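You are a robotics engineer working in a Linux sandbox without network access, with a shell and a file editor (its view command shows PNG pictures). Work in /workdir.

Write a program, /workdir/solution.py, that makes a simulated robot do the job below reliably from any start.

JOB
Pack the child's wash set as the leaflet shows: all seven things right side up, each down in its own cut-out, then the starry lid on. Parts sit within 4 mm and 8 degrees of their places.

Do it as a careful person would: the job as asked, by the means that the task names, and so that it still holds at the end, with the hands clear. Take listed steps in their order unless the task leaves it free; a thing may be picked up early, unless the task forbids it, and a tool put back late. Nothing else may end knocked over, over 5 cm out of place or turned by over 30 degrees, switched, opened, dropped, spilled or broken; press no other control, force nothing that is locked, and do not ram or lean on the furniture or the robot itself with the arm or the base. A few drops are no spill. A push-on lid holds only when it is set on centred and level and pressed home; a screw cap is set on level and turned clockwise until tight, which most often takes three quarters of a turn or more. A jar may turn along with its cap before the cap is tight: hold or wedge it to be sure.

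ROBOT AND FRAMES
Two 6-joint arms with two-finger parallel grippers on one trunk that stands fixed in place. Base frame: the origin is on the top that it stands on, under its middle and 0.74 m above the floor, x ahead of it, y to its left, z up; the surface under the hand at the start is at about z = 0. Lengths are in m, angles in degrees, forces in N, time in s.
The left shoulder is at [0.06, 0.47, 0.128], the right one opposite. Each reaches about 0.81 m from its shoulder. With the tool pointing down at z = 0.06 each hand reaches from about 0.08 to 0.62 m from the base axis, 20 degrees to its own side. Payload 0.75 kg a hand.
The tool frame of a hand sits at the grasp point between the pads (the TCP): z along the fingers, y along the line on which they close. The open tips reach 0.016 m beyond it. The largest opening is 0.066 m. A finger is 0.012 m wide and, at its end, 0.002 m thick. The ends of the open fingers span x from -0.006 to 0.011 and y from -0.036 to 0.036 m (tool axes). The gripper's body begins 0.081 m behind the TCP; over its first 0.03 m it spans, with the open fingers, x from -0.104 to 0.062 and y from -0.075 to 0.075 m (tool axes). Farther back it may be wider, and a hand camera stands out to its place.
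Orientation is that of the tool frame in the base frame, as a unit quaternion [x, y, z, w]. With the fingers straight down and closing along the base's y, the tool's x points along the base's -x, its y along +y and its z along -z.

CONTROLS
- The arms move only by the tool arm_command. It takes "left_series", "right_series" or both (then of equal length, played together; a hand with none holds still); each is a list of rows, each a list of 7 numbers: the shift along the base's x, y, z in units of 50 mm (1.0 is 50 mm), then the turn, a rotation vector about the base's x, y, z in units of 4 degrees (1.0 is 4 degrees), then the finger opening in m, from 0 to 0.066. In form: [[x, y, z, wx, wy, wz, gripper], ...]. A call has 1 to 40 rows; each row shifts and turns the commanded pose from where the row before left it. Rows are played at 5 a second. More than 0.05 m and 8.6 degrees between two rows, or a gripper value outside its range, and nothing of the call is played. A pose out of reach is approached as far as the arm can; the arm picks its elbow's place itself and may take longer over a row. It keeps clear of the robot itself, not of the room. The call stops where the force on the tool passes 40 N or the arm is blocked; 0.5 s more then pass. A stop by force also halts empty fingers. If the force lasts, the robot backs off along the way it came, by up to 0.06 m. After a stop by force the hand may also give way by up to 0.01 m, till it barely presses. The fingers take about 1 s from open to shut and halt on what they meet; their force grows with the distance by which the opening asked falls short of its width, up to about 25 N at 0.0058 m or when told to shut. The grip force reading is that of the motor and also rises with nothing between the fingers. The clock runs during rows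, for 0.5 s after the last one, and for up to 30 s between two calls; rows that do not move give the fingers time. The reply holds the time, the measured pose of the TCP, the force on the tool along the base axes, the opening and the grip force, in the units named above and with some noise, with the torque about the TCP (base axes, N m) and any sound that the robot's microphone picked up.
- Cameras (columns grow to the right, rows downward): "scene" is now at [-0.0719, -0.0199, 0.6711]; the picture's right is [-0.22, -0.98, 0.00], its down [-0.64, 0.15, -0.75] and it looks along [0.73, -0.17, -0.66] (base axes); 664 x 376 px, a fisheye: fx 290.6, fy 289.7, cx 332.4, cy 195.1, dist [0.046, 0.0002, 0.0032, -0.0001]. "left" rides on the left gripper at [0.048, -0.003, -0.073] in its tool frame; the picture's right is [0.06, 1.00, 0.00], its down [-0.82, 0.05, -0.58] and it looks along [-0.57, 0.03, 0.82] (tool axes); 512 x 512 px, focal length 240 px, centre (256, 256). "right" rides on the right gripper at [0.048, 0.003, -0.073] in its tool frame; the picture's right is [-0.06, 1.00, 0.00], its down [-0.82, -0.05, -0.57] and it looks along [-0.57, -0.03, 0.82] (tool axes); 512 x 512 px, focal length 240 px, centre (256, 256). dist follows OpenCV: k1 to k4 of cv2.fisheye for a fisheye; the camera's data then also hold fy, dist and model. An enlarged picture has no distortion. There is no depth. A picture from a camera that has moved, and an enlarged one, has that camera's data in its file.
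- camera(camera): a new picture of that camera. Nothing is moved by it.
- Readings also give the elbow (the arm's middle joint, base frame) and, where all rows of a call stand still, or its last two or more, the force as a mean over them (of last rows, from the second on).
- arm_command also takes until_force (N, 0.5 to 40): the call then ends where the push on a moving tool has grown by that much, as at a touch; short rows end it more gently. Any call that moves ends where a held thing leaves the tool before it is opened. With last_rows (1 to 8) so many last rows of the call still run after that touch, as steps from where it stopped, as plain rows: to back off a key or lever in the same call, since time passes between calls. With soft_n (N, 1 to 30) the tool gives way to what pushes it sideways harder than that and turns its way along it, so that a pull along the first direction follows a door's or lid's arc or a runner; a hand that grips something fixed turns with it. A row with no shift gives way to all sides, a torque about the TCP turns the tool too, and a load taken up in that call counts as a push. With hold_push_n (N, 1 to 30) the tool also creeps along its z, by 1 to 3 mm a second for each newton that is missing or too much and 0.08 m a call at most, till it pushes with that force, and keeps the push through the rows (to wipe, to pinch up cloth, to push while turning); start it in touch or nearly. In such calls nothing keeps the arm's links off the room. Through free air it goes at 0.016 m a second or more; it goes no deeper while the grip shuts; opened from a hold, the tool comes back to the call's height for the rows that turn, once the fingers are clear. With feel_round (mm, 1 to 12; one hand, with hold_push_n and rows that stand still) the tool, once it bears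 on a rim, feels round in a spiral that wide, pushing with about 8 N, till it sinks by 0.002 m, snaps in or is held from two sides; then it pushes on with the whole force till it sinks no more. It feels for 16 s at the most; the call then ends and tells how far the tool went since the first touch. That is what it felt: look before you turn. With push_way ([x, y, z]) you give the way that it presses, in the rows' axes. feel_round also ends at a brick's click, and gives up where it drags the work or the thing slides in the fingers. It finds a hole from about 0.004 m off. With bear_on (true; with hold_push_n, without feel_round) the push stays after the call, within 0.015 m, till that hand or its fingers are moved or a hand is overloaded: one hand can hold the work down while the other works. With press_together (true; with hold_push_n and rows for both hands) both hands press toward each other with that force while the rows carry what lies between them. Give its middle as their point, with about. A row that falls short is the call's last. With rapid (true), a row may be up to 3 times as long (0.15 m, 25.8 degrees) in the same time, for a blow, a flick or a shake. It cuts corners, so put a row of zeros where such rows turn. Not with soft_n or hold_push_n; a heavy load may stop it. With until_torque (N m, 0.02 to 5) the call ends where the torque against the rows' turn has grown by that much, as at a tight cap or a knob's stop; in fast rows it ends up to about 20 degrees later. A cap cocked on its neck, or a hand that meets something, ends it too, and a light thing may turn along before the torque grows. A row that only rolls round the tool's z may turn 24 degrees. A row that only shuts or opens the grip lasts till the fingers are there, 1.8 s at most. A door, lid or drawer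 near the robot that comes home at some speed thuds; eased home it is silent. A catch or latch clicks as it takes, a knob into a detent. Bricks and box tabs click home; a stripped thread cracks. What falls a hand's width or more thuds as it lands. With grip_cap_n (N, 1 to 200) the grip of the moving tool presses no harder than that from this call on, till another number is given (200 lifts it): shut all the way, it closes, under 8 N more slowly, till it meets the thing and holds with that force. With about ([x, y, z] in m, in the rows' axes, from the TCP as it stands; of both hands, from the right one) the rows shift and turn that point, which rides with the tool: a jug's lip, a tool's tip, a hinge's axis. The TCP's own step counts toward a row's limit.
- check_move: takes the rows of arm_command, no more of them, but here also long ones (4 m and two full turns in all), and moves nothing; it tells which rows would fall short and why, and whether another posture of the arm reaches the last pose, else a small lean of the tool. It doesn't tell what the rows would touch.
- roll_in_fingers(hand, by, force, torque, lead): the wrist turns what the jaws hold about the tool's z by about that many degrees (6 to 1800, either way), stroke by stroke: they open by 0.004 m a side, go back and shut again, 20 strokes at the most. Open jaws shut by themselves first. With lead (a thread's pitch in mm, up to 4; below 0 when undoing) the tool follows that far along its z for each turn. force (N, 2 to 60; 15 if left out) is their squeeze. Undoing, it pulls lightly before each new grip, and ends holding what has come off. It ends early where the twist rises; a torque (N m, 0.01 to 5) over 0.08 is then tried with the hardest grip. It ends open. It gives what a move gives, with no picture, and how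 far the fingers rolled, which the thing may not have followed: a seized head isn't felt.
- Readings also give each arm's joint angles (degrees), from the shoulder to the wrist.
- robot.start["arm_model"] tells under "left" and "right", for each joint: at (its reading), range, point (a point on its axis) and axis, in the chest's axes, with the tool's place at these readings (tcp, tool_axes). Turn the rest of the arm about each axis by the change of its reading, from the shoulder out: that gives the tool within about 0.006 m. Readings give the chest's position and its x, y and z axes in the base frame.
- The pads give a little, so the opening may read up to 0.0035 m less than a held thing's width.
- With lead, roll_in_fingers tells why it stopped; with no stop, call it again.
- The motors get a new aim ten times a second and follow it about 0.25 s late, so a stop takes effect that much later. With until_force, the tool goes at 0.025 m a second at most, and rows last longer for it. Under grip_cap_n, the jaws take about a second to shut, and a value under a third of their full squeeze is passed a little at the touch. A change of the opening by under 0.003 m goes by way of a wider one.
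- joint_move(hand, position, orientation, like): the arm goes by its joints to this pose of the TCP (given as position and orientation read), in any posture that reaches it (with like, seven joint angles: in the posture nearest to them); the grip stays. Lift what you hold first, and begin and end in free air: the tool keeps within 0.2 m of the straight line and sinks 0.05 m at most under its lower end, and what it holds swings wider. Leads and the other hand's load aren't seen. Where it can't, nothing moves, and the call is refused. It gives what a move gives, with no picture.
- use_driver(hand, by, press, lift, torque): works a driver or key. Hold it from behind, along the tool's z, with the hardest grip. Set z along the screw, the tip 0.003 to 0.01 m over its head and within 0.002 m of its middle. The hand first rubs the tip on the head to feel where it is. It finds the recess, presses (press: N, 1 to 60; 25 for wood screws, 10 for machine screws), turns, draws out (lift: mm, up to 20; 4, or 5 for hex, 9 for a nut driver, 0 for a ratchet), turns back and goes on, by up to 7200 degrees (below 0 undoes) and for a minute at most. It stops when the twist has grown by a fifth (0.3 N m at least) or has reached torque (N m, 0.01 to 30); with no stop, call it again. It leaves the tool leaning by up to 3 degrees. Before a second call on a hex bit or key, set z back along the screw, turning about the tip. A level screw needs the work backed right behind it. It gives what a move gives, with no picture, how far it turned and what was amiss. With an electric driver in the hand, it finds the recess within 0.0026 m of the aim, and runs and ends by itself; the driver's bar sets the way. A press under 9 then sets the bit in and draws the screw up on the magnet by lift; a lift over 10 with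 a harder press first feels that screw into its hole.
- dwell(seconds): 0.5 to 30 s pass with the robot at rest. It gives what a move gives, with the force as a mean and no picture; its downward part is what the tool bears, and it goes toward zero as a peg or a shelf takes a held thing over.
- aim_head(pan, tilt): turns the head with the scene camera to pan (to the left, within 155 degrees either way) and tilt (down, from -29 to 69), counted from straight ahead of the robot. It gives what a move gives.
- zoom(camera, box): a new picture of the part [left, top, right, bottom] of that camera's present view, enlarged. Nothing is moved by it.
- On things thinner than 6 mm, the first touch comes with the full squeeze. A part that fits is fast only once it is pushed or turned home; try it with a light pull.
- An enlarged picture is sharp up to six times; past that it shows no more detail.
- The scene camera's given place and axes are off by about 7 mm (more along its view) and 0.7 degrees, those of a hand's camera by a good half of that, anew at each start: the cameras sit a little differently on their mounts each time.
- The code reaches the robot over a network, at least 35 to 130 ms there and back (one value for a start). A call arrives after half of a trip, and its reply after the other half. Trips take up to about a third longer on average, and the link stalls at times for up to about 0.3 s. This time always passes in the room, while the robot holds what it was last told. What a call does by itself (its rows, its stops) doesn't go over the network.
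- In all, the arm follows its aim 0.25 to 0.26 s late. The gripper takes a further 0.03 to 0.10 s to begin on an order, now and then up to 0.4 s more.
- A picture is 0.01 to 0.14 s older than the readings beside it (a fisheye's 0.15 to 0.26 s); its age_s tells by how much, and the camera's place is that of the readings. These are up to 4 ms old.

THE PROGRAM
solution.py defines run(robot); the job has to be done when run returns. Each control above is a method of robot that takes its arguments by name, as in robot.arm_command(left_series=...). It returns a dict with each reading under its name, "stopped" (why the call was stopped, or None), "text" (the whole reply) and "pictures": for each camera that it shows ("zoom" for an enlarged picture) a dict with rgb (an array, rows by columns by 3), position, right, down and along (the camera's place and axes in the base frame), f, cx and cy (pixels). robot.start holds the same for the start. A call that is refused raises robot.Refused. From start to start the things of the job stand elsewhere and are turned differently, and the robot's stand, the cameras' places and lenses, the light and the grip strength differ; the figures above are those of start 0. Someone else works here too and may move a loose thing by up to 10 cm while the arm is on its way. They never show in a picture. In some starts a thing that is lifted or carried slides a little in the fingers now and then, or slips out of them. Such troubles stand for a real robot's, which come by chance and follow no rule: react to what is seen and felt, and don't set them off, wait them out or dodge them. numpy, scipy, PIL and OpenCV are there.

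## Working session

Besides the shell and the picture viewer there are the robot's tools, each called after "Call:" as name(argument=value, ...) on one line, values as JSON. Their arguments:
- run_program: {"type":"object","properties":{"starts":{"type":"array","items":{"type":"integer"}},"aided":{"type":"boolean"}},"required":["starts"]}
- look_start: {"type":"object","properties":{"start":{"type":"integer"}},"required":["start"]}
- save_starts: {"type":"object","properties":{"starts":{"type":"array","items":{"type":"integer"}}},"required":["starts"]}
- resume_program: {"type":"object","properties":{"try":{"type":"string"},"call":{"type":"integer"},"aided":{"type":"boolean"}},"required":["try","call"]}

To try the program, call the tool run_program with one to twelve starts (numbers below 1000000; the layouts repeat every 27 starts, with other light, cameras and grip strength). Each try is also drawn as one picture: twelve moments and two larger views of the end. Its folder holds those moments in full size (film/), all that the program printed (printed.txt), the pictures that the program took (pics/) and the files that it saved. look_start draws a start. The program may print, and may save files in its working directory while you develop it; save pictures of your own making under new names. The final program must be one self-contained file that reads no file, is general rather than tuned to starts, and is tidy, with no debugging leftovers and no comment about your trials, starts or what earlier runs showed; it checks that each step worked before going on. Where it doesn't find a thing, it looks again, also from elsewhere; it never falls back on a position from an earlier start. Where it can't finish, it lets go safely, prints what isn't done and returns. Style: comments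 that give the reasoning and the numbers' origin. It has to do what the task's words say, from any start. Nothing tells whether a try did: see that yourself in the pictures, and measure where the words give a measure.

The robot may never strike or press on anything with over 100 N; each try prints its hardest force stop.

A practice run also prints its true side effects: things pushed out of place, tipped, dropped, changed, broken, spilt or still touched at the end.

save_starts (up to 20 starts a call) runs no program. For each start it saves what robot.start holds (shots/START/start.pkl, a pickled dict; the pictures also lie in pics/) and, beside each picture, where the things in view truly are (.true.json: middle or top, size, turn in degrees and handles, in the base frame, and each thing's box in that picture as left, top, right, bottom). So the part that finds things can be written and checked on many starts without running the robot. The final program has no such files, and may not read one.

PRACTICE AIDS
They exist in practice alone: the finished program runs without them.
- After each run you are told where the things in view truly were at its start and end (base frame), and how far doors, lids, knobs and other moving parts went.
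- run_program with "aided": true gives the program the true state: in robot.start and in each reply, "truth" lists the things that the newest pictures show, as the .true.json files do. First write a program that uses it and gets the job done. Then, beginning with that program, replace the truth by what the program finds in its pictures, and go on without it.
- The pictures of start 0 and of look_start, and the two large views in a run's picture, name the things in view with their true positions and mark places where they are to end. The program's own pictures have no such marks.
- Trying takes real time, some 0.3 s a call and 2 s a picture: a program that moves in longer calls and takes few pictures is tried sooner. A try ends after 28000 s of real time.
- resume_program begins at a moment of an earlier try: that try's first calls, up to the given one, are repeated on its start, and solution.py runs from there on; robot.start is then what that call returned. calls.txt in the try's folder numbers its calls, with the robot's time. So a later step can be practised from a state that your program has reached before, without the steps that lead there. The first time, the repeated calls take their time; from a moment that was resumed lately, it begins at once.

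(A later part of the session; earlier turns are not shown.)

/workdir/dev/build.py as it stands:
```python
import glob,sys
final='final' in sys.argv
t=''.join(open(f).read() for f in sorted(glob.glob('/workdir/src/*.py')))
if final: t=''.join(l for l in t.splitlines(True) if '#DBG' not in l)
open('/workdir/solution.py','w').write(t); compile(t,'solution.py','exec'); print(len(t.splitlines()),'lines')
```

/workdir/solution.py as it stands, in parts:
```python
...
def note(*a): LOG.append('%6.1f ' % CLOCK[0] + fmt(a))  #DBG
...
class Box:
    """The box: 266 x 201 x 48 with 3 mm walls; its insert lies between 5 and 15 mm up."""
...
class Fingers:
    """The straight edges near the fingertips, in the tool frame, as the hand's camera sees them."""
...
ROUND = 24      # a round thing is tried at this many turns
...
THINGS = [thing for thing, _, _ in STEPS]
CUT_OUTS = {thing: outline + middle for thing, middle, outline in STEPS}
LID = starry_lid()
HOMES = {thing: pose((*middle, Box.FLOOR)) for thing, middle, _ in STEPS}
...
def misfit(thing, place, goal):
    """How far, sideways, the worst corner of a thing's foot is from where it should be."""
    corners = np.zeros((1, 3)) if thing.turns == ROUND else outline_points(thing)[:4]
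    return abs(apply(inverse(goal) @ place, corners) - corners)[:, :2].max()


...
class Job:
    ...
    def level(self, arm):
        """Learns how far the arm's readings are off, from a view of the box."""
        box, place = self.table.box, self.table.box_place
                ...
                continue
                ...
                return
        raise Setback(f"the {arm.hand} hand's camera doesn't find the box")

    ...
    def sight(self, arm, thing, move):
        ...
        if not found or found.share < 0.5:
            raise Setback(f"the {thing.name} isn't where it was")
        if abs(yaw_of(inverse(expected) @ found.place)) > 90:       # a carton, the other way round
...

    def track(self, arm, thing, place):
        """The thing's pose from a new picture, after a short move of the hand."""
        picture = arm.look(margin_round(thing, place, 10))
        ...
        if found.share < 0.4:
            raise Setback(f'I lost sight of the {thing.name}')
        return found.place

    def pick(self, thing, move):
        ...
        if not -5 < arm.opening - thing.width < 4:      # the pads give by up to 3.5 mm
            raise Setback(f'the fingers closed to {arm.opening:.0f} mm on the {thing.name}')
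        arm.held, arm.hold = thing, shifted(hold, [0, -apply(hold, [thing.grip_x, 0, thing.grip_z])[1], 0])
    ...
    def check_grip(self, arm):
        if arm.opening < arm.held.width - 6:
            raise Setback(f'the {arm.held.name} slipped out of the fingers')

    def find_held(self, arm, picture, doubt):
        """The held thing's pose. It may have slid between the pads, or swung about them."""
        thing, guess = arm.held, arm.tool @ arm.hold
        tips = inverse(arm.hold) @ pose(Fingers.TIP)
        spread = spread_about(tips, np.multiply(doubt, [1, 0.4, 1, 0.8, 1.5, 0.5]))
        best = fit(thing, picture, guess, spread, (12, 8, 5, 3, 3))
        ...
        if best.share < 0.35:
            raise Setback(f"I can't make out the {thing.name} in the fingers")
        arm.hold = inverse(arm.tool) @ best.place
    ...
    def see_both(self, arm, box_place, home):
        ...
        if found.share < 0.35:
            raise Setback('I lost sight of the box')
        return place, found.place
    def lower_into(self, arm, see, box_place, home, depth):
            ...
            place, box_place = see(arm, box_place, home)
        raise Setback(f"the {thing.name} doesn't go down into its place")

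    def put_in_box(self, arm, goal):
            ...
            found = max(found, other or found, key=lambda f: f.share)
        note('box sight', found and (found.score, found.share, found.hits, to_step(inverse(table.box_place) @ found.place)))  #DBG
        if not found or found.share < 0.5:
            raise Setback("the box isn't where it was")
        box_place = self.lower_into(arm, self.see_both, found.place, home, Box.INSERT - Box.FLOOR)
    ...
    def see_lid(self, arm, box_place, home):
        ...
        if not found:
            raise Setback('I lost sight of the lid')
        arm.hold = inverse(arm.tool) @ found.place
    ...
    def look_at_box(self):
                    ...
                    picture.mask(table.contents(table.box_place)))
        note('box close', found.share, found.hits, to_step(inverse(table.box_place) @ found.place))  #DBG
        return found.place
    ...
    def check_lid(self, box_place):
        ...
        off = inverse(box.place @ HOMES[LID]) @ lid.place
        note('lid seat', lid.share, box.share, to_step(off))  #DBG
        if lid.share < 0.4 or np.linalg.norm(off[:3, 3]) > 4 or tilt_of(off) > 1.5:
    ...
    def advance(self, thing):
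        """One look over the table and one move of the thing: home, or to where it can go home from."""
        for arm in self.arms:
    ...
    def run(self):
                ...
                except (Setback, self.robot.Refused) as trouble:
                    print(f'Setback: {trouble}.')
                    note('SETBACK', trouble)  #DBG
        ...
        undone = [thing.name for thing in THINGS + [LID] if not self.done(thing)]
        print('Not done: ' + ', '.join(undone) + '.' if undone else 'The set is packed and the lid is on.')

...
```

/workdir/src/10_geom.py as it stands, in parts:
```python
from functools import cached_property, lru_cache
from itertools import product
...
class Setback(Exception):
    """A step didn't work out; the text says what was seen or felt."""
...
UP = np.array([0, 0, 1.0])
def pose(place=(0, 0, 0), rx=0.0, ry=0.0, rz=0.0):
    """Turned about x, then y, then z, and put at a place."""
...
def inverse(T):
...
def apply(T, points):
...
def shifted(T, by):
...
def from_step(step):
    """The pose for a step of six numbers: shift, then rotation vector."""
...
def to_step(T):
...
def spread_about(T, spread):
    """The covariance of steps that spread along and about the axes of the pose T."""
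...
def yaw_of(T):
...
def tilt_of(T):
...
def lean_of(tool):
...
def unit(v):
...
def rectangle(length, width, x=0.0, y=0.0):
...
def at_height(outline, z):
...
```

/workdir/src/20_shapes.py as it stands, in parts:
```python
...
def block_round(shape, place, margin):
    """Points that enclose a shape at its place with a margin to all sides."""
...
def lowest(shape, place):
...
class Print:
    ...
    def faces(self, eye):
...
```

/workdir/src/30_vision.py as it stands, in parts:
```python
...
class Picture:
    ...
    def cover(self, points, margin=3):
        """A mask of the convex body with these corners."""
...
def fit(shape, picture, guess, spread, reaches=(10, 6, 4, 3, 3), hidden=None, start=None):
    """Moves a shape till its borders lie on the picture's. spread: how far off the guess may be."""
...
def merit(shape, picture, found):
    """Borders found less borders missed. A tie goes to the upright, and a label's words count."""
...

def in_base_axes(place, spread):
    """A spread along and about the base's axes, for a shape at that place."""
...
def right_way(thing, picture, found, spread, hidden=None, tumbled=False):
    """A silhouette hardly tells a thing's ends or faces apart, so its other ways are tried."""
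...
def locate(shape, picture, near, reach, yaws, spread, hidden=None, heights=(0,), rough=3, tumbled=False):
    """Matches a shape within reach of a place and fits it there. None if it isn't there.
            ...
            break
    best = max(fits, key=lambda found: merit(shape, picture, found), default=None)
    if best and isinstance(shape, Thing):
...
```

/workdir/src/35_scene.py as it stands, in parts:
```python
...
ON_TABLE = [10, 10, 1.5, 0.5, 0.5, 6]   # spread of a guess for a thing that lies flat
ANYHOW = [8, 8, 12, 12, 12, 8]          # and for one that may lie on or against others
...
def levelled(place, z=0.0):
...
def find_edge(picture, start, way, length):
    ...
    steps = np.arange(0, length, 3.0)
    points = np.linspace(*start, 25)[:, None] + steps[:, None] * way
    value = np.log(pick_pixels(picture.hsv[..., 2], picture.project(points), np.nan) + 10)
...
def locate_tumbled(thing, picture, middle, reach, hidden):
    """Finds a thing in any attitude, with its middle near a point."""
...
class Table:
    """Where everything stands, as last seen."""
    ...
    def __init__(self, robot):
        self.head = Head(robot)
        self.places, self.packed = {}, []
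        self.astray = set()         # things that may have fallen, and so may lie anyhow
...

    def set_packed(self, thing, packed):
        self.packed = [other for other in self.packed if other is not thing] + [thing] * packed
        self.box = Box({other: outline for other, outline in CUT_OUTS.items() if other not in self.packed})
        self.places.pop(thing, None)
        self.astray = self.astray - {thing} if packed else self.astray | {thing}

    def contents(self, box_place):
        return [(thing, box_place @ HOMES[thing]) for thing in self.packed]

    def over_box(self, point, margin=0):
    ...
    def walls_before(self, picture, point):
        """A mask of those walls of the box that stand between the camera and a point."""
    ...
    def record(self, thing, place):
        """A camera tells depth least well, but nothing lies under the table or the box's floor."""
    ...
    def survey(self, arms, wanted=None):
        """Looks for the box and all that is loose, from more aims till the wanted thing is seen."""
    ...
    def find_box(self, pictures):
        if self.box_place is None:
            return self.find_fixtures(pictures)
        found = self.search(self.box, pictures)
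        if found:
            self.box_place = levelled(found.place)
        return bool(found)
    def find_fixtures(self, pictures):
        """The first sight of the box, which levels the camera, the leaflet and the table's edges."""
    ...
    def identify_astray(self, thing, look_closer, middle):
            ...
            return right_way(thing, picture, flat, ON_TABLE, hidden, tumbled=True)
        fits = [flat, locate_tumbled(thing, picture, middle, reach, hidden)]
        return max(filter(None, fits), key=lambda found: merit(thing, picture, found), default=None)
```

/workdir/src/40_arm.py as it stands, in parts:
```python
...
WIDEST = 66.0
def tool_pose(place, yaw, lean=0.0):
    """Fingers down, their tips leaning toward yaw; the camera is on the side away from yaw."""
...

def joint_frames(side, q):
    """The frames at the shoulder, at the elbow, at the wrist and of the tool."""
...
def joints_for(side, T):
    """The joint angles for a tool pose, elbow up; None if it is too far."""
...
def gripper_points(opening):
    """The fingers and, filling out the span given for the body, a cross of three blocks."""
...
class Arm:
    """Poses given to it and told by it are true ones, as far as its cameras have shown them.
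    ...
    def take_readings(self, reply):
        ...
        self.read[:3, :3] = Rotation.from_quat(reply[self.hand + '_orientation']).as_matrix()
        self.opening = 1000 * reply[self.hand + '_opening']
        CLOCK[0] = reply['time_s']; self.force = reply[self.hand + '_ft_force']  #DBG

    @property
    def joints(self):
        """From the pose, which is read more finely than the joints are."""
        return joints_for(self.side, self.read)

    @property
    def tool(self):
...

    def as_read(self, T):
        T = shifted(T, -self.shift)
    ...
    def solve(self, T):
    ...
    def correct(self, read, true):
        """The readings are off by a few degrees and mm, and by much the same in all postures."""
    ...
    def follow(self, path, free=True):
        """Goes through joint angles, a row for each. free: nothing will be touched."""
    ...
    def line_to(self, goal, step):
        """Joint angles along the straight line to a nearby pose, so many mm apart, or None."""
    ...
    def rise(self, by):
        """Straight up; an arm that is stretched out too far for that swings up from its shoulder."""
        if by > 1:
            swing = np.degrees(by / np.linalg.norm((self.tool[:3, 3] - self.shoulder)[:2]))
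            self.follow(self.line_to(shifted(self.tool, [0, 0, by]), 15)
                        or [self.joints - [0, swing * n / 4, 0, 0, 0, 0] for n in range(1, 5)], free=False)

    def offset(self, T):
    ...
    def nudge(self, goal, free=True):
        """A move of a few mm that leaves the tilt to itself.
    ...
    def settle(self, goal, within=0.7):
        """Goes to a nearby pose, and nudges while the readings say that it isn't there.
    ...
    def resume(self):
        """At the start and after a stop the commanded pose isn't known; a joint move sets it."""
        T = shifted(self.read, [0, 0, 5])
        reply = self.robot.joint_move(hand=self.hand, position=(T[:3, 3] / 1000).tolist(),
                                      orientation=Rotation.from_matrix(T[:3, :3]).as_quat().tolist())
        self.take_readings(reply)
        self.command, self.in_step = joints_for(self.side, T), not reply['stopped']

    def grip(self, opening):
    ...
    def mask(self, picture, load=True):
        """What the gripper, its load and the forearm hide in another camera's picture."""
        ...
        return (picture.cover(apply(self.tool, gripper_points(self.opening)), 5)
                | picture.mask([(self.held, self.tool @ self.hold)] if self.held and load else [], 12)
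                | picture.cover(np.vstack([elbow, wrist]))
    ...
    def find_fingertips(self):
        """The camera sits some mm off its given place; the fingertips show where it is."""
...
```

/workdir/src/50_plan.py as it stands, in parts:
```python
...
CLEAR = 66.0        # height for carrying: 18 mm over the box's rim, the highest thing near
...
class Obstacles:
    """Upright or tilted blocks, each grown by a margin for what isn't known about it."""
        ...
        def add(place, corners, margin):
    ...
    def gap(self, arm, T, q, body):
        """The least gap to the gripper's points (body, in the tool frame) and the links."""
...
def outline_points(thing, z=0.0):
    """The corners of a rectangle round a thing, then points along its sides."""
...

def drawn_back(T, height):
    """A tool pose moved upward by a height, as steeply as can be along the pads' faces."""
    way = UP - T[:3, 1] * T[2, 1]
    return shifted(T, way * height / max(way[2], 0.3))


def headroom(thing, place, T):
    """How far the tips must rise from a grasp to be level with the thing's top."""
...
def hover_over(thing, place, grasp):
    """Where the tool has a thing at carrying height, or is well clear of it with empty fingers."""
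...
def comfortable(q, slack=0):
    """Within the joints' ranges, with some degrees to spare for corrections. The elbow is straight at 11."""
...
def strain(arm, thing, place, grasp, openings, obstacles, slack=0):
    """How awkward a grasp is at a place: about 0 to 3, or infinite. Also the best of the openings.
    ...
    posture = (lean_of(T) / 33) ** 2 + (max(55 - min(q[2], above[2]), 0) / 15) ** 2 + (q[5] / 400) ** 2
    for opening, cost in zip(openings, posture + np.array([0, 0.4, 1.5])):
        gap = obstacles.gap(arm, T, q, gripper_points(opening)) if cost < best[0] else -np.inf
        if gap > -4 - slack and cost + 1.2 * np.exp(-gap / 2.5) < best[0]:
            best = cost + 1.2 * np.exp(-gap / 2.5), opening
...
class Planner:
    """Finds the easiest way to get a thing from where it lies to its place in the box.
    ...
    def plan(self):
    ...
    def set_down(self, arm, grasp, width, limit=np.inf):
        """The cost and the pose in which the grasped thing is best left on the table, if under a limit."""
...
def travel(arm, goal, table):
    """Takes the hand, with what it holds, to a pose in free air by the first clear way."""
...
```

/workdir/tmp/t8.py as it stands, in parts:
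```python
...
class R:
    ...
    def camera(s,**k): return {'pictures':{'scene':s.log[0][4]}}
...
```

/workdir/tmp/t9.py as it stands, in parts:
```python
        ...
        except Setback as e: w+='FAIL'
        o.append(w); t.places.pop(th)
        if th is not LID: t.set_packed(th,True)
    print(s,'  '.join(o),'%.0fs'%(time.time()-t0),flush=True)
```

```bash
cd /workdir && cat > src/60_job.py <<'EOF'


# --------------------------------------------------------------------------------------
# Handling a thing
# --------------------------------------------------------------------------------------

NEAR = [6, 6, 6, 1.5, 1.5, 5]           # spread of a guess for a thing under the hand
TRACKED = [2, 2, 2, 0.5, 0.5, 0.5]      # and for one just seen, after a small move
GAP = 4.0                               # height over the edge at which a thing is lined up
EMPTY = 8.0                             # fingers that shut farther than this hold nothing


def misfit(thing, place, goal):
    """How far, sideways, the worst corner of a thing's foot is from where it should be."""
    corners = np.zeros((1, 3)) if thing.turns == ROUND else outline_points(thing)[:4]
    return abs(apply(inverse(goal) @ place, corners) - corners)[:, :2].max()


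def nearest_home(thing, place):
    """Of the thing's fitting poses in the box, the one turned most like a pose in the box."""
    turn = 360 / thing.turns
    return HOMES[thing] @ pose(rz=turn * round(yaw_of(place) / turn))


def sight(arm, thing, table):
    """Finds the thing under the hovering hand, provided that nobody has moved it far."""
    expected, astray = table.places[thing], thing in table.astray
    middle = apply(expected, thing.middle)
    picture = arm.look(block_round(thing, expected, 35))
    hidden = None if thing is LID else table.walls_before(picture, middle)
    found = locate(thing, picture, expected, 24, (0, -3, 3, -6, 6), ANYHOW if astray else NEAR, hidden, (-6, 0, 6))
    if astray:
        found = found and right_way(thing, picture, found, ANYHOW, hidden, tumbled=True)
        if not found or found.share < 0.75:
            found = best_fit(thing, picture, [found, locate_tumbled(thing, picture, middle, 24, hidden)])
    note('sight', thing.name, found and (found.score, found.share, found.hits, to_step(inverse(expected) @ found.place)))  #DBG
    if not found:
        raise Setback(f"the {thing.name} isn't where it was")
    return found.place


def track(arm, thing, place, table):
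    """The thing's pose from a new picture, after a short move of the hand."""
    picture = arm.look(block_round(thing, place, 10))
    hidden = None if thing is LID else table.walls_before(picture, apply(place, thing.middle))
    found = fit(thing, picture, place, [3, 3, 3, 1, 1, 1], (12, 8, 5, 3, 3), hidden)
    note('track', thing.name, found.share, found.hits, to_step(inverse(place) @ found.place))  #DBG
    if found.share < 0.4 and thing not in table.astray:
        raise Setback(f'I lost sight of the {thing.name}')
    return found.place if found.share > 0.4 else place


def check_grip(arm):
    if arm.opening < EMPTY:
        raise Setback(f'the {arm.held.name} slipped out of the fingers')


def find_held(arm, doubt, picture=None):
    """The held thing's pose. It may have slid between the pads, or swung about them.

    doubt: by how many mm and degrees it may have done so unnoticed.
    """
    picture = picture or arm.look(block_round(arm.held, arm.load, 12))
    thing, guess = arm.held, arm.load
    tips = inverse(arm.hold) @ pose(Fingers.TIP)
    spread = spread_about(tips, np.multiply(doubt, [1, 0.4, 1, 0.8, 1.5, 0.5]))
    best = fit(thing, picture, guess, spread, (12, 8, 5, 3, 3))
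    for swing, z, x in product((0, -10, 10, -22, 22), (0, 5), (0, -6, 6)) if best.share < 0.7 else ():
        found = fit(thing, picture, guess, spread_about(tips, [8, 2, 8, 6, 20, 3]), (14, 10, 6, 4, 3, 3),
                    start=guess @ tips @ pose((x, 0, z), ry=swing) @ inverse(tips))
        if found.share > best.share + 0.08:
            best = found
        if best.share > 0.8:
            break
    note('held', thing.name, best.share, best.hits, to_step(inverse(guess) @ best.place), 'sd', np.sqrt(np.diag(best.covariance)), arm.opening)  #DBG
    if best.share < 0.35:
        raise Setback(f"I can't make out the {thing.name} in the fingers")
    arm.hold = inverse(arm.tool) @ best.place
    return best.place


def pick(thing, place, move, table):
    """From the hover to just over the thing, then round it, with a fresh look at each height."""
    arm = move.arm
    for height in (headroom(thing, place, place @ move.grasp) + 6, 0):
        arm.settle(drawn_back(place @ move.grasp, height), 1.2)
        place = track(arm, thing, place, table)
    if np.linalg.norm((place @ move.grasp - arm.tool)[:3, 3]) > 1.5:
        arm.settle(place @ move.grasp, 1.0)
    hold = inverse(arm.tool) @ place
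    table.astray.add(thing)     # until it is seen to be well put down
    arm.grip(0)
    note('gripped', thing.name, arm.opening, to_step(move.grasp @ hold))  #DBG
    # The pads give by up to 3.5 mm. From top to bottom, a thing isn't as wide everywhere.
    if not -(5 if move.width == thing.width else 16) < arm.opening - move.width < 4:
        raise Setback(f'the fingers closed to {arm.opening:.0f} mm on the {thing.name}')
    off_centre = apply(hold @ move.grasp, Fingers.TIP)[1]       # which the closing has taken out
    arm.held, arm.hold = thing, shifted(hold, [0, -off_centre, 0])
    arm.rise(CLEAR - lowest(thing, table.places[thing]))
    check_grip(arm)


def carry(arm, goal, table):
    """Takes the held thing to carrying height over a goal."""
    travel(arm, shifted(goal, (CLEAR - lowest(arm.held, goal)) * UP) @ inverse(arm.hold), table)
    check_grip(arm)


def let_go(arm, opening):
    """Opens, and draws back till the fingertips are clear of the thing and of the box's rim."""
    top = max(apply(arm.load, arm.held.corners)[:, 2].max(), CLEAR) if arm.held else CLEAR
    arm.held = None
    arm.grip(opening)
    arm.rise(top + 8 - apply(arm.tool, Fingers.TIP)[2])


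def put_on_table(arm, goal, table):
    """The table's height under the hand is known to 10 mm or so, so it is felt for.

    The arm is soft, at 0.5 N a mm: a step that falls short presses with 5 N at the most.
    """
    thing, seen = arm.held, arm.held is LID
    carry(arm, goal, table)
    if not seen:
        with suppress(Setback):     # it has to go down anyway
            seen = find_held(arm, 4) is not None
    down = goal @ inverse(arm.hold)
    under_gripper = apply(down, gripper_points(arm.opening))[:, 2].min()
    arm.settle(shifted(down, 14 * UP), 2)
    for height in np.arange(8, max(-17, -under_gripper - 1), -6):
        arm.nudge(shifted(down, height * UP), free=False)
        note('  down', height, arm.load[2, 3] - goal[2, 3] - height)  #DBG
        if arm.load[2, 3] - goal[2, 3] > height + 3.5:
            break
    table.places[thing] = goal
    let_go(arm, arm.opening + 12)
    if seen and tilt_of(goal) < 1:
        table.astray.discard(thing)


def see_lid(guess, box_place, table, arms):
    """The poses of the lid and the box. The lid hides the box from the hand, so the head looks."""
    picture = table.head.look(np.vstack([block_round(LID, guess, 15), block_round(table.box, box_place, 15)]))
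    for arm in arms:
        picture.hidden |= arm.mask(picture, load=False)
    # Both are teal, so the lid's edge doesn't show where the box lies behind it.
    top = picture.cover(apply(guess, LID.solids[0].corners[4:]), 0)
    beneath = picture.mask([(table.box, box_place)], 3) & (1 - top)
    lid = fit(LID, picture, guess, [6, 6, 6, 2, 2, 2], (12, 8, 5, 3, 3), beneath)
    if lid.share < 0.6:
        lid = locate(LID, picture, guess, 30, range(-9, 10, 3), [6, 6, 10, 5, 5, 4], beneath, (-8, 8), 10)
    if not lid:
        raise Setback('I lost sight of the lid')
    box = fit(table.box, picture, box_place, [2, 2, 0.05, 0.02, 0.02, 1], (8, 5, 3, 3),
              picture.mask([(LID, lid.place)], 8))
    note('lid', lid.share, lid.hits, to_step(inverse(guess) @ lid.place), 'box', box.share, box.hits, to_step(inverse(box_place) @ box.place))  #DBG
    if box.share < 0.4:
        raise Setback("the box isn't where it was")
    return lid.place, box.place


class Insertion:
    """Takes the held thing to its place: into its cut-out or, if it is the lid, onto the box.

    The thing and the box are always found in one picture, so that the camera's errors cancel.
    """

    def __init__(self, arm, goal, table):
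        self.arm, self.table, self.thing = arm, table, arm.held
        self.box_place, self.home = table.box_place, inverse(table.box_place) @ goal
        self.depth = (Box.RIM if self.thing is LID else Box.INSERT) - self.home[2, 3]

    def goal(self, height=0.0):
        return self.box_place @ self.home @ pose(height * UP)

    def hidden(self, picture):
        return picture.mask([(self.thing, self.arm.load)] + self.table.contents(self.box_place), 5)

    def first_look(self):
        """From the hover, where the box may be some way from where the readings put it."""
        arm, box = self.arm, self.table.box
        if self.thing is LID:
            return self.look()
        picture = arm.look()
        find_held(arm, 3, picture)
        hidden = self.hidden(picture)
        found = fit(box, picture, self.box_place, NEAR, (24, 24, 15, 8, 4, 3, 3), hidden)
        if found.share < 0.75:
            other = locate(box, picture, self.box_place, 30, (-4, -2, 0, 2, 4), NEAR, hidden, (-5, 5), 8)
            found = max(found, other or found, key=lambda f: f.share)
        note('box sight', found.score, found.share, found.hits, to_step(inverse(self.box_place) @ found.place))  #DBG
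        if found.share < 0.5:
            raise Setback("the box isn't where it was")
        self.box_place = found.place

    def look(self):
        arm, thing = self.arm, self.thing
        check_grip(arm)
        if thing is LID:
            place, self.box_place = see_lid(arm.load, self.box_place, self.table, [arm])
            arm.hold = inverse(arm.tool) @ place
            return
        picture = arm.look(np.vstack([block_round(thing, arm.load, 10), block_round(thing, self.goal(), 60)]))
        find_held(arm, 1, picture)
        found = fit(self.table.box, picture, self.box_place, spread_about(self.home, TRACKED),
                    hidden=self.hidden(picture))
        note('box', found.share, found.hits, to_step(inverse(self.goal()) @ found.place @ self.home), 'sd', np.sqrt(np.diag(found.covariance)))  #DBG
        if found.share < 0.35:
            raise Setback('I lost sight of the box')
        self.box_place = found.place

    def tool_for(self, height):
        """The tool pose that has the thing so high over its place.

        A slight tilt does no harm and isn't measured well, so it is left as it is.
        """
        arm = self.arm
        step = to_step(inverse(arm.load) @ self.goal(height))
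        step[3:5] *= abs(step[3:5]) > (0.3 if self.thing is LID else 1.2)
        step[5] *= self.thing.turns != ROUND
        return arm.load @ from_step(step) @ inverse(arm.hold)

    def check_hold(self):
        """A thing that has slid in the fingers needs another pose of the arm than was planned."""
        arm, thing = self.arm, self.thing
        place = self.table.box_place @ self.home
        obstacles = Obstacles(self.table, thing, box_open=thing is not LID)
        if not strain(arm, thing, place, inverse(arm.hold), [thing.width + 3], obstacles, slack=5)[1]:
            raise Setback(f'the {thing.name} has slid too far in the fingers')

    def line_up(self):
        """There is 1.5 mm to spare, and each move scatters by 1 mm; so the demand eases with each."""
        height = self.depth + GAP
        for looks in range(7):
            left = (inverse(self.goal(height)) @ self.arm.load)[2, 3]
            note('  lined', misfit(self.thing, self.arm.load, self.goal(height)), to_step(inverse(self.goal(height)) @ self.arm.load))  #DBG
            if misfit(self.thing, self.arm.load, self.goal(height)) < 0.65 + 0.15 * looks and left < 2.5:
                break
            self.check_hold()
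            long_way = left > 15        # such a move ends less exactly, so it is aimed a little high
            self.arm.settle(self.tool_for(height + 3 * long_way), 1.0 if long_way else 0.7)
            self.look()

    def run(self):
        """Lines the thing up just over its place and lowers it; again, if it catches on the edge."""
        arm, thing = self.arm, self.thing
        carry(arm, self.goal(), self.table)
        self.first_look()
        for _ in range(5):
            self.line_up()
            arm.nudge(self.tool_for(0), free=False)
            self.look()
            left = apply(inverse(self.goal()) @ arm.load, outline_points(thing))[:, 2].max()
            note('  lowered', left, to_step(inverse(self.goal()) @ arm.load), arm.force)  #DBG
            if left < self.depth - 4:
                if left > 2.5:
                    arm.nudge(shifted(arm.tool, -left * UP), free=False)
                return
            arm.nudge(shifted(arm.tool, (GAP + max(self.depth - left, 0)) * UP), free=False)
            self.look()
        raise Setback(f"the {thing.name} doesn't go down into its place")


def is_seated(thing, found, box_place):
    """Whether it is as near its place as the task asks, with some of the tilt left for error."""
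    off = inverse(box_place @ nearest_home(thing, inverse(box_place) @ found.place)) @ found.place
    note('seat', thing.name, found.share, found.hits, to_step(off))  #DBG
    return found.share > 0.35 and np.linalg.norm(off[:3, 3]) < 4 and tilt_of(off) < 5 and abs(yaw_of(off)) < 8


def confirm_packed(arm, thing, place, box_place, table):
    """Looks from above at a thing that nothing holds, and counts it as packed if it is seated."""
    picture = arm.look(block_round(thing, place, 90))
    hidden = picture.mask([(thing, place)] + table.contents(box_place), 6)
    box = fit(table.box, picture, box_place, NEAR, (12, 12, 8, 5, 3, 3), hidden)
    guess = box.place @ inverse(box_place) @ place if box_place is not table.box_place else place
    found = fit(thing, picture, guess, [2, 2, 4, 2, 2, 2], (10, 8, 5, 3, 3),
                table.walls_before(picture, apply(place, thing.middle)))
    if box.share > 0.35 and is_seated(thing, found, box.place):
        table.set_packed(thing, nearest_home(thing, inverse(box.place) @ found.place))
    return thing in table.packed


# --------------------------------------------------------------------------------------
# The job
# --------------------------------------------------------------------------------------

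class Job:
    TRIES = 8       # for one thing, before the others get their turn; then as many again

    def __init__(self, robot):
        self.robot, self.table = robot, Table(robot)
        self.arms = [Arm(robot, 'left'), Arm(robot, 'right')]
        self.tries, self.failures, self.doubted = Counter(), [], set()
        self.lid_on = False

    def attempt(self, step, *arguments):
        try:
            step(*arguments)
            return True
        except (Setback, self.robot.Refused) as trouble:
            print(f'Setback: {trouble}.')
            note('SETBACK', trouble)  #DBG
            return False

    def park(self, arm):
        """Up and to the side, where the head sees the table past it. A load is kept lower."""
        goal = tool_pose((300, 400 * arm.side - 20, 170 if arm.held else 300), 0)
        if np.linalg.norm((arm.tool - goal)[:3, 3]) > 30:
            arm.rise(CLEAR - (lowest(arm.held, arm.load) if arm.held else apply(arm.tool, Fingers.TIP)[2]))
            travel(arm, goal, self.table)

    def clear(self, arm):
        """Whatever went before, leaves the hand empty and parked."""
        if not arm.in_step:
            arm.resume()
        if arm.asked == 0:
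            arm.grip(0)         # a stop may have halted the fingers
        if arm.opening < EMPTY:
            arm.held = None
        elif arm.held:
            self.park(arm)
            self.table.survey(self.arms)
            goal = Planner(self.table, [arm], arm.held).set_down(arm, inverse(arm.hold), arm.opening)[1]
            put_on_table(arm, self.table.places[arm.held] if goal is None else goal, self.table)
        elif arm.asked == 0:
            let_go(arm, arm.opening + 8)
        self.park(arm)

    def clear_both(self):
        for arm in sorted(self.arms, key=lambda arm: arm.held is not None):
            self.clear(arm)

    def views(self, arm, point):
        """Goes to each easy pose in turn from which the hand's camera looks down on a point."""
        way = unit((point - arm.shoulder) * [1, 1, 0])
        for back, height, lean in ((75, 200, 15), (150, 180, 25), (230, 160, 35), (300, 150, 40)):
            view = tool_pose((*(point - back * way)[:2], height), np.degrees(np.arctan2(way[1], way[0])), lean)
            q = arm.solve(view)
            if comfortable(q, -5) and Obstacles(self.table).gap(arm, view, q, gripper_points(WIDEST)) > 15:
                arm.asked = WIDEST
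                travel(arm, view, self.table)
                yield arm.look()

    def calibrate(self, arm):
        """Learns how far the arm's readings are off, from a view of the box as the head found it."""
        table = self.table
        self.clear_both()
        arm.find_fingertips()
        table.survey(self.arms)
        place = table.box_place
        for picture in self.views(arm, place[:3, 3]):
            found = locate(table.box, picture, place, 60, range(-9, 10, 3), [15, 15, 15, 4, 4, 4],
                           heights=(-10, 10), rough=20)
            note('level', arm.hand, found and (found.score, found.share, found.hits))  #DBG
            if found and found.share > 0.6:
                read, true = arm.read, place @ inverse(found.place) @ arm.tool
                self.park(arm)
                table.survey(self.arms)
                if misfit(table.box, table.box_place, place) > 3:
                    raise Setback('the box has been moved')
                arm.correct(read, true)
                note('   error', arm.shift, Rotation.from_matrix(arm.turn).as_rotvec(degrees=True))  #DBG
                return
        raise Setback(f"the {arm.hand} hand's camera doesn't find the box")

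    def find(self, thing):
        """With the head; failing that with the hands, as the box may hide it from the head."""
        table = self.table
        if table.survey(self.arms, thing):
            return
        points = apply(table.box_place, at_height(np.vstack([[0, 0], rectangle(380, 320)]), 0))
        if thing in table.places:
            points = np.vstack([points, table.places[thing][:3, 3]])
        for arm in self.arms:
            for point in points:
                picture = next(self.views(arm, point), None)
                if picture and table.find(thing, [picture], arm.look):
                    return
            self.park(arm)
        self.tries[thing] += 3
        raise Setback(f"I can't find the {thing.name}")

    def approach(self, thing):
        """Hovers over the thing: (its pose, the move). Plans anew if it lies otherwise than thought."""
        table = self.table
        for _ in range(3):
            expected = table.places[thing]
            move = Planner(table, [arm for arm in self.arms if arm.ready], thing, self.failures).plan()
            note('MOVE', thing.name, move.arm.hand, move.cost, move.final, 'lean', lean_of(expected @ move.grasp), 'opening', move.opening, 'goal', to_step(move.goal))  #DBG
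            for arm in self.arms:
                if arm is not move.arm:
                    self.park(arm)
            self.failures.append((move.arm, expected @ move.grasp))     # till it has worked
            move.arm.asked = move.opening
            travel(move.arm, hover_over(thing, expected, move.grasp), table)
            place = sight(move.arm, thing, table)
            if (np.linalg.norm((apply(place, thing.middle) - apply(expected, thing.middle))[:2]) < 14
                    and np.linalg.norm(to_step(inverse(expected) @ place)[3:]) < 8):
                return place, move
            self.failures.pop()
            table.record(thing, place)
        raise Setback(f"I can't make out how the {thing.name} lies")

    def check_contents(self):
        """Before the lid goes on: the box's pose as exactly as the head can tell, and a look inside.

        The hands see better than the head, so the head may doubt each thing only once.
        """
        table = self.table
        picture = table.head.look(block_round(table.box, table.box_place, 15))
        contents = table.contents(table.box_place)
        box = fit(table.box, picture, table.box_place, ON_TABLE, (8, 5, 3, 3), picture.mask(contents))
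        note('box close', box.share, box.hits, to_step(inverse(table.box_place) @ box.place))  #DBG
        table.box_place = box.place
        for thing, place in table.contents(box.place):
            found = fit(thing, picture, place, [2, 2, 2, 2, 2, 2], (8, 5, 3, 3),
                        table.walls_before(picture, apply(place, thing.middle)))
            if not is_seated(thing, found, box.place) and thing not in self.doubted:
                self.doubted.add(thing)
                table.set_packed(thing, None)
                raise Setback(f'the {thing.name} seems to be out of its place')

    def check_lid(self):
        """A lid that has caught on the rim is 9 mm too high at its middle, and 4 degrees aslant."""
        table = self.table
        place, table.box_place = see_lid(table.places[LID], table.box_place, table, self.arms)
        off = inverse(table.box_place @ HOMES[LID]) @ place
        note('lid seat', to_step(off))  #DBG
        self.lid_on = np.linalg.norm(off[:3, 3]) < 5 and tilt_of(off) < 2 and abs(yaw_of(off)) < 8
        return self.lid_on

    def put_home(self, arm, goal):
        thing, table = arm.held, self.table
        insertion = Insertion(arm, goal, table)
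        insertion.run()
        if thing is LID:
            table.places[LID], table.box_place = insertion.goal(), insertion.box_place
            let_go(arm, thing.width + 16)
            self.park(arm)
            seated = self.check_lid()
        else:
            table.places[thing] = goal
            let_go(arm, thing.width + 4)    # the box's wall leaves some fingers no more room
            seated = confirm_packed(arm, thing, insertion.goal(), insertion.box_place, table)
        if not seated:
            raise Setback(f"the {thing.name} isn't down in its place")

    def advance(self, thing):
        """One look over the table and one move of the thing: home, or to where it can go home from."""
        table = self.table
        self.clear_both()
        if len(self.failures) > 1:
            table.astray.add(thing)
        self.find(thing)
        in_box = table.over_box(apply(table.places[thing], thing.middle))
        if thing is LID and not in_box:
            self.check_contents()
        elif thing is LID and self.attempt(self.check_lid) and self.lid_on:
            return
        place, move = self.approach(thing)
        if not (in_box and thing is not LID and confirm_packed(move.arm, thing, place, table.box_place, table)):
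            pick(thing, place, move, table)
            if move.final:
                self.put_home(move.arm, move.goal)
            else:
                put_on_table(move.arm, move.goal, table)
        self.failures.clear()

    def undone(self):
        return [thing for thing in THINGS if thing not in self.table.packed] + [LID] * (not self.lid_on)

    def run(self):
        try:
            for arm in self.arms * 3:
                if not arm.ready:
                    self.attempt(self.calibrate, arm)
            while self.undone() and any(arm.ready for arm in self.arms):
                thing = min(self.undone()[:-1] or [LID], key=lambda thing: self.tries[thing] // self.TRIES)
                if self.tries[thing] >= 2 * self.TRIES:
                    break
                self.tries[thing] += 1
                self.attempt(self.advance, thing)
        finally:
            any(self.attempt(self.clear_both) for _ in range(3))
            names = ', '.join(thing.name for thing in self.undone())
            print(f'Not done: {names}.' if names else 'The set is packed and the lid is on.')
EOF
python3 - <<'EOF'
def sub(p,a,b,n=1):
    p='/workdir/src/'+p; t=open(p).read(); assert a in t,(p,a); open(p,'w').write(t.replace(a,b) if n==0 else t.replace(a,b,n))
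sub('10_geom.py',"from functools import","from collections import Counter\nfrom contextlib import suppress\nfrom functools import")
sub('50_plan.py','''def drawn_back(T, height):
    """A tool pose moved upward by a height, as steeply as can be along the pads' faces."""
    way = UP - T[:3, 1] * T[2, 1]
    return shifted(T, way * height / max(way[2], 0.3))


''','')
sub('40_arm.py','''def joint_frames(side, q):''','''def drawn_back(T, height):
    """A tool pose moved upward by a height, as steeply as can be along the pads' faces."""
    way = UP - T[:3, 1] * T[2, 1]
    return shifted(T, way * height / max(way[2], 0.3))


def joint_frames(side, q):''')
sub('40_arm.py','''        """Straight up; an arm that is stretched out too far for that swings up from its shoulder."""
        if by > 1:
            swing = np.degrees(by / np.linalg.norm((self.tool[:3, 3] - self.shoulder)[:2]))
            self.follow(self.line_to(shifted(self.tool, [0, 0, by]), 15)
                        or [self.joints - [0, swing * n / 4, 0, 0, 0, 0] for n in range(1, 5)], free=False)
''','''        """Upward; an arm that is stretched out too far for that swings up from its shoulder."""
        if by > 3:
            swing = np.degrees(by / np.linalg.norm((self.tool[:3, 3] - self.shoulder)[:2]))
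            path = self.line_to(shifted(self.tool, by * UP) if self.held else drawn_back(self.tool, by), 15)
            self.follow(path or [self.joints - [0, swing * n / 4, 0, 0, 0, 0] for n in range(1, 5)], free=False)
''')
sub('40_arm.py','''    def as_read(self, T):''','''    @property
    def load(self):
        """The held thing's pose."""
        return self.tool @ self.hold

    def as_read(self, T):''')
sub('40_arm.py',"(self.held, self.tool @ self.hold)","(self.held, self.load)")
sub('40_arm.py','''        reply = self.robot.joint_move(hand=self.hand, position=(T[:3, 3] / 1000).tolist(),
                                      orientation=Rotation.from_matrix(T[:3, :3]).as_quat().tolist())
        self.take_readings(reply)
        self.command, self.in_step = joints_for(self.side, T), not reply['stopped']
''','''        with suppress(self.robot.Refused):      # the pose as read is near enough for getting clear
            reply = self.robot.joint_move(hand=self.hand, position=(T[:3, 3] / 1000).tolist(), like=self.posture,
                                          orientation=Rotation.from_matrix(T[:3, :3]).as_quat().tolist())
            self.take_readings(reply)
            self.command, self.in_step = joints_for(self.side, T), not reply['stopped']
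''')
sub('40_arm.py',"""        self.opening = 1000 * reply[self.hand + '_opening']
""","""        self.opening = 1000 * reply[self.hand + '_opening']
        self.posture = list(reply[self.hand + '_joint angles'])
""")
sub('50_plan.py','''        gap = obstacles.gap(arm, T, q, gripper_points(opening)) if cost < best[0] else -np.inf
''','''        gap = min(obstacles.gap(arm, at, q, gripper_points(opening)) for at in way) if cost < best[0] else -np.inf
''')
sub('50_plan.py','''    for opening, cost in zip(openings''','''    way = [T] + [drawn_back(T, height) for height in (15, 35) if abs(T[2, 1]) > 0.3]     # where that is aslant
    for opening, cost in zip(openings''')
sub('35_scene.py',"self.places, self.packed = {}, []","self.places, self.packed = {}, {}      # poses on the table, and poses in the box")
sub('35_scene.py','''    def set_packed(self, thing, packed):
        self.packed = [other for other in self.packed if other is not thing] + [thing] * packed
        self.box = Box({other: outline for other, outline in CUT_OUTS.items() if other not in self.packed})
        self.places.pop(thing, None)
        self.astray = self.astray - {thing} if packed else self.astray | {thing}

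    def contents(self, box_place):
        return [(thing, box_place @ HOMES[thing]) for thing in self.packed]
''','''    def set_packed(self, thing, home):
        """home: its pose in the box, or None if it isn't packed after all."""
        if home is None:
            self.places[thing] = self.box_place @ self.packed.pop(thing)
            self.astray.add(thing)
        else:
            self.packed[thing] = home
            del self.places[thing]
        self.box = Box({other: outline for other, outline in CUT_OUTS.items() if other not in self.packed})

    def contents(self, box_place):
        return [(thing, box_place @ home) for thing, home in self.packed.items()]
''')
sub('35_scene.py','''            return self.find_fixtures(pictures)
        found''','''            return self.find_fixtures(pictures)
        if LID in self.places and self.over_box(self.places[LID][:3, 3]):
            return True         # too little of it shows for a search
        found''')
sub('35_scene.py','''        fits = [flat, locate_tumbled(thing, picture, middle, reach, hidden)]
        return max(filter(None, fits), key=lambda found: merit(thing, picture, found), default=None)
''','''        return best_fit(thing, picture, [flat, locate_tumbled(thing, picture, middle, reach, hidden)])
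''')
sub('30_vision.py','''def in_base_axes(''','''def best_fit(shape, picture, fits):
    return max(filter(None, fits), key=lambda found: merit(shape, picture, found), default=None)


def in_base_axes(''')
sub('30_vision.py',"best = max(fits, key=lambda found: merit(shape, picture, found), default=None)","best = best_fit(shape, picture, fits)")
sub('35_scene.py',"points = np.linspace(*start, 25)[:, None] + steps[:, None] * way","points = np.linspace(*start, 25)[:, None] + np.outer(steps, way)")
EOF
sed -i 's/t.places.pop(th)$/pass/; s/t.set_packed(th,True)/t.set_packed(th,HOMES[th])/' tmp/t9.py; python3 tmp/t9.py 1; python3 -c "
import pickle; s=pickle.load(open('shots/0/start.pkl','rb')); print(list(s))"; python3 dev/build.py; python3 -m pyflakes solution.py 2>&1 | head
```

```text
1 l+0/0.6  l-8/0.4  l+0/0.1  l+8/0.3  l+16/1.7  l+16/0.5  l-8/0.4>r-8/0.4  r+0/0.0 2s
['stopped', 'text', 'time_s', 'left_position', 'left_orientation', 'left_ft_force', 'left_torque', 'left_opening', 'left_grasp_force', 'left_joint angles', 'left_elbow', 'right_position', 'right_orientation', 'right_ft_force', 'right_torque', 'right_opening', 'right_grasp_force', 'right_joint angles', 'right_elbow', 'chest position', 'chest axes', 'head pan, tilt', 'pictures', 'arm_model']
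2083 lines
python3.13: No module named pyflakes
```

```bash
cd /workdir && cat > dev/sub.py <<'EOF'
def sub(p,a,b,n=1):
    p='/workdir/src/'+p; t=open(p).read(); assert a in t,(p,a); open(p,'w').write(t.replace(a,b) if n==0 else t.replace(a,b,n))
EOF
python3 - <<'EOF'
exec(open('/workdir/dev/sub.py').read())
J='60_job.py'
sub(J,'''        raise Setback(f"the {thing.name} isn't where it was")
    return found.place
''','''        raise Setback(f"the {thing.name} isn't where it was")
    return found.place @ pose(rz=-yaw_of(inverse(expected) @ found.place) * (thing.turns == ROUND))
''')
sub(J,'''    arm.rise(CLEAR - lowest(thing, table.places[thing]))
    check_grip(arm)
''','''    arm.rise(CLEAR - lowest(thing, table.places[thing]))
    check_grip(arm)
    glance_at_load(arm)
''')
sub(J,'''def pick(thing, place''','''def glance_at_load(arm):
    """Brings the hold up to date where it can be seen; the lid is too large for the hand's camera."""
    with suppress(Setback):
        return arm.held is LID or find_held(arm, 4) is not None


def pick(thing, place''')
sub(J,'''    thing, seen = arm.held, arm.held is LID
    carry(arm, goal, table)
    if not seen:
        with suppress(Setback):     # it has to go down anyway
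            seen = find_held(arm, 4) is not None
    down = goal @ inverse(arm.hold)
''','''    carry(arm, goal, table)
    thing, seen = arm.held, glance_at_load(arm)
    down = goal @ inverse(arm.hold)
''')
sub(J,'''def see_lid(guess''','''def see_box(picture, guess, hidden, table):
    """The box in a hand's picture, where it may be some way from where the readings put it."""
    found = fit(table.box, picture, guess, NEAR, (24, 24, 15, 8, 4, 3, 3), hidden)
    if found.share < 0.75:
        other = locate(table.box, picture, guess, 30, (-4, -2, 0, 2, 4), NEAR, hidden, (-5, 5), 8)
        found = max(found, other or found, key=lambda found: found.share)
    note('box sight', found.score, found.share, found.hits, to_step(inverse(guess) @ found.place))  #DBG
    if found.share < 0.5:
        raise Setback("the box isn't where it was")
    return found.place


def see_lid(guess''')
t=open('/workdir/src/'+J).read()
a=t.index('        """From the hover, where the box may'); b=t.index('    def look(self):')
sub(J,t[a:b],'''        if self.thing is LID:
            self.look()
        else:
            picture = self.arm.look()
            find_held(self.arm, 2, picture)
            self.box_place = see_box(picture, self.box_place, self.hidden(picture), self.table)

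''')
a=t.index('    box = fit(table.box, picture, box_place, NEAR, (12, 12'); b=t.index('    return thing in table.packed')
sub(J,t[a:b],'''    box_place = see_box(picture, box_place, hidden, table)
    found = fit(thing, picture, place, [3, 3, 4, 2, 2, 2], (12, 10, 8, 5, 3, 3),
                table.walls_before(picture, apply(place, thing.middle)))
    if is_seated(thing, found, box_place):
        table.set_packed(thing, nearest_home(thing, inverse(box_place) @ found.place))
''')
sub(J,'''                table.survey(self.arms)
                if misfit(table.box, table.box_place, place) > 3:''','''                if not table.survey(self.arms) or misfit(table.box, table.box_place, place) > 3:''')
sub(J,'''        if arm.opening < EMPTY:
            arm.held = None
        elif arm.held:''','''        if arm.held and arm.opening < EMPTY:
            self.table.places[arm.held], arm.held = levelled(arm.load), None
        elif arm.held:''')
sub(J,"        elif arm.asked == 0:\n            let_go","        elif arm.asked == 0 and arm.opening > EMPTY:\n            let_go")
EOF
python3 dev/build.py
```

```text
2088 lines
```

Call:
run_program(starts=[0,10,11], aided=true)

```text
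start 0: the program ran to its end; ended at 445 s after 354 calls; force stops 0; side effects: none; picture: runs/015_start0/film.png
truly, at the start (base frame, m): wash set box middle [0.418, -0.062, 0.024], turned -87.0 degrees; toothbrush carton middle [0.31, 0.415, 0.011], turned 171.0 degrees; balm tin middle [0.121, 0.254, 0.011], turned -151.0 degrees; tooth gel carton middle [0.477, 0.36, 0.013], turned -88.0 degrees; travel shampoo middle [0.421, 0.152, 0.013], turned -6.0 degrees; honey soap carton middle [0.274, 0.238, 0.012], turned 13.0 degrees; cream tin middle [0.325, 0.319, 0.012], turned -117.0 degrees; bath boat middle [0.197, -0.02, 0.02], turned -106.0 degrees; starry lid middle [0.323, -0.375, 0.024], turned -155.0 degrees; wash set leaflet middle [0.646, -0.046, 0.133], turned -89.0 degrees
truly, at the end (base frame, m): wash set box middle [0.427, -0.055, 0.024], turned -85.0 degrees; toothbrush carton middle [0.49, -0.016, 0.015], turned 95.0 degrees; balm tin middle [0.498, -0.144, 0.015], turned -43.0 degrees; tooth gel carton middle [0.437, 0.005, 0.017], turned -85.0 degrees; travel shampoo middle [0.438, -0.117, 0.017], turned -85.0 degrees; honey soap carton middle [0.369, 0.023, 0.016], turned -85.0 degrees; cream tin middle [0.374, -0.056, 0.016], turned 174.0 degrees; starry lid middle [0.429, -0.054, 0.054], turned -85.0 degrees
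Setback: the bath boat isn't down in its place.
The set is packed and the lid is on.
time 444.5

start 10: the program ran to its end; ended at 504 s after 376 calls; force stops 0; side effects: none; picture: runs/015_start10/film.png
truly, at the start (base frame, m): wash set box middle [0.38, -0.075, 0.024], turned 13.0 degrees; toothbrush carton middle [0.506, 0.204, 0.011], turned 85.0 degrees; balm tin middle [0.113, -0.018, 0.011], turned -171.0 degrees; tooth gel carton middle [0.266, 0.369, 0.013], turned 178.0 degrees; travel shampoo middle [0.401, 0.126, 0.013], turned -49.0 degrees; honey soap carton middle [0.279, 0.158, 0.012], turned 151.0 degrees; cream tin middle [0.295, 0.252, 0.012], turned -161.0 degrees; bath boat middle [0.583, 0.263, 0.02], turned 164.0 degrees; starry lid middle [0.351, -0.394, 0.024], turned -38.0 degrees; wash set leaflet middle [0.649, -0.03, 0.133], turned -90.0 degrees
truly, at the end (base frame, m): wash set box middle [0.382, -0.071, 0.024], turned 13.0 degrees; toothbrush carton middle [0.335, -0.012, 0.015], turned -167.0 degrees; travel shampoo middle [0.443, -0.05, 0.017], turned 13.0 degrees; honey soap carton middle [0.313, -0.142, 0.016], turned -167.0 degrees; bath boat middle [0.471, -0.107, 0.024], turned 12.0 degrees; starry lid middle [0.383, -0.069, 0.054], turned 13.0 degrees
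The set is packed and the lid is on.
time 503.9

start 11: the program ran to its end; ended at 417 s after 327 calls; force stops 0; side effects: none; picture: runs/015_start11/film.png
truly, at the start (base frame, m): wash set box middle [0.275, -0.018, 0.024], turned -91.0 degrees; toothbrush carton middle [0.625, 0.213, 0.011], turned 4.0 degrees; balm tin middle [0.199, 0.352, 0.011], turned 115.0 degrees; tooth gel carton middle [0.339, 0.335, 0.013], turned -100.0 degrees; travel shampoo middle [0.334, 0.433, 0.013], turned 176.0 degrees; honey soap carton middle [0.492, 0.409, 0.012], turned 119.0 degrees; cream tin middle [0.204, 0.244, 0.012], turned 17.0 degrees; bath boat middle [0.379, 0.192, 0.02], turned -46.0 degrees; starry lid middle [0.313, -0.343, 0.024], turned -78.0 degrees; wash set leaflet middle [0.61, -0.123, 0.133], turned -92.0 degrees; centre column middle [0.23, -0.845, 0.052], turned -90.0 degrees
truly, at the end (base frame, m): wash set box middle [0.279, -0.028, 0.024], turned -92.0 degrees; toothbrush carton middle [0.349, 0.003, 0.015], turned -92.0 degrees; balm tin middle [0.34, -0.123, 0.015], turned -172.0 degrees; travel shampoo middle [0.283, -0.091, 0.017], turned -92.0 degrees; cream tin middle [0.228, -0.023, 0.016], turned 45.0 degrees; bath boat middle [0.222, -0.102, 0.024], turned -92.0 degrees; starry lid middle [0.279, -0.027, 0.054], turned -92.0 degrees
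Setback: I lost sight of the soap carton.
Setback: the soap carton isn't where it was.
The set is packed and the lid is on.
time 416.4
```

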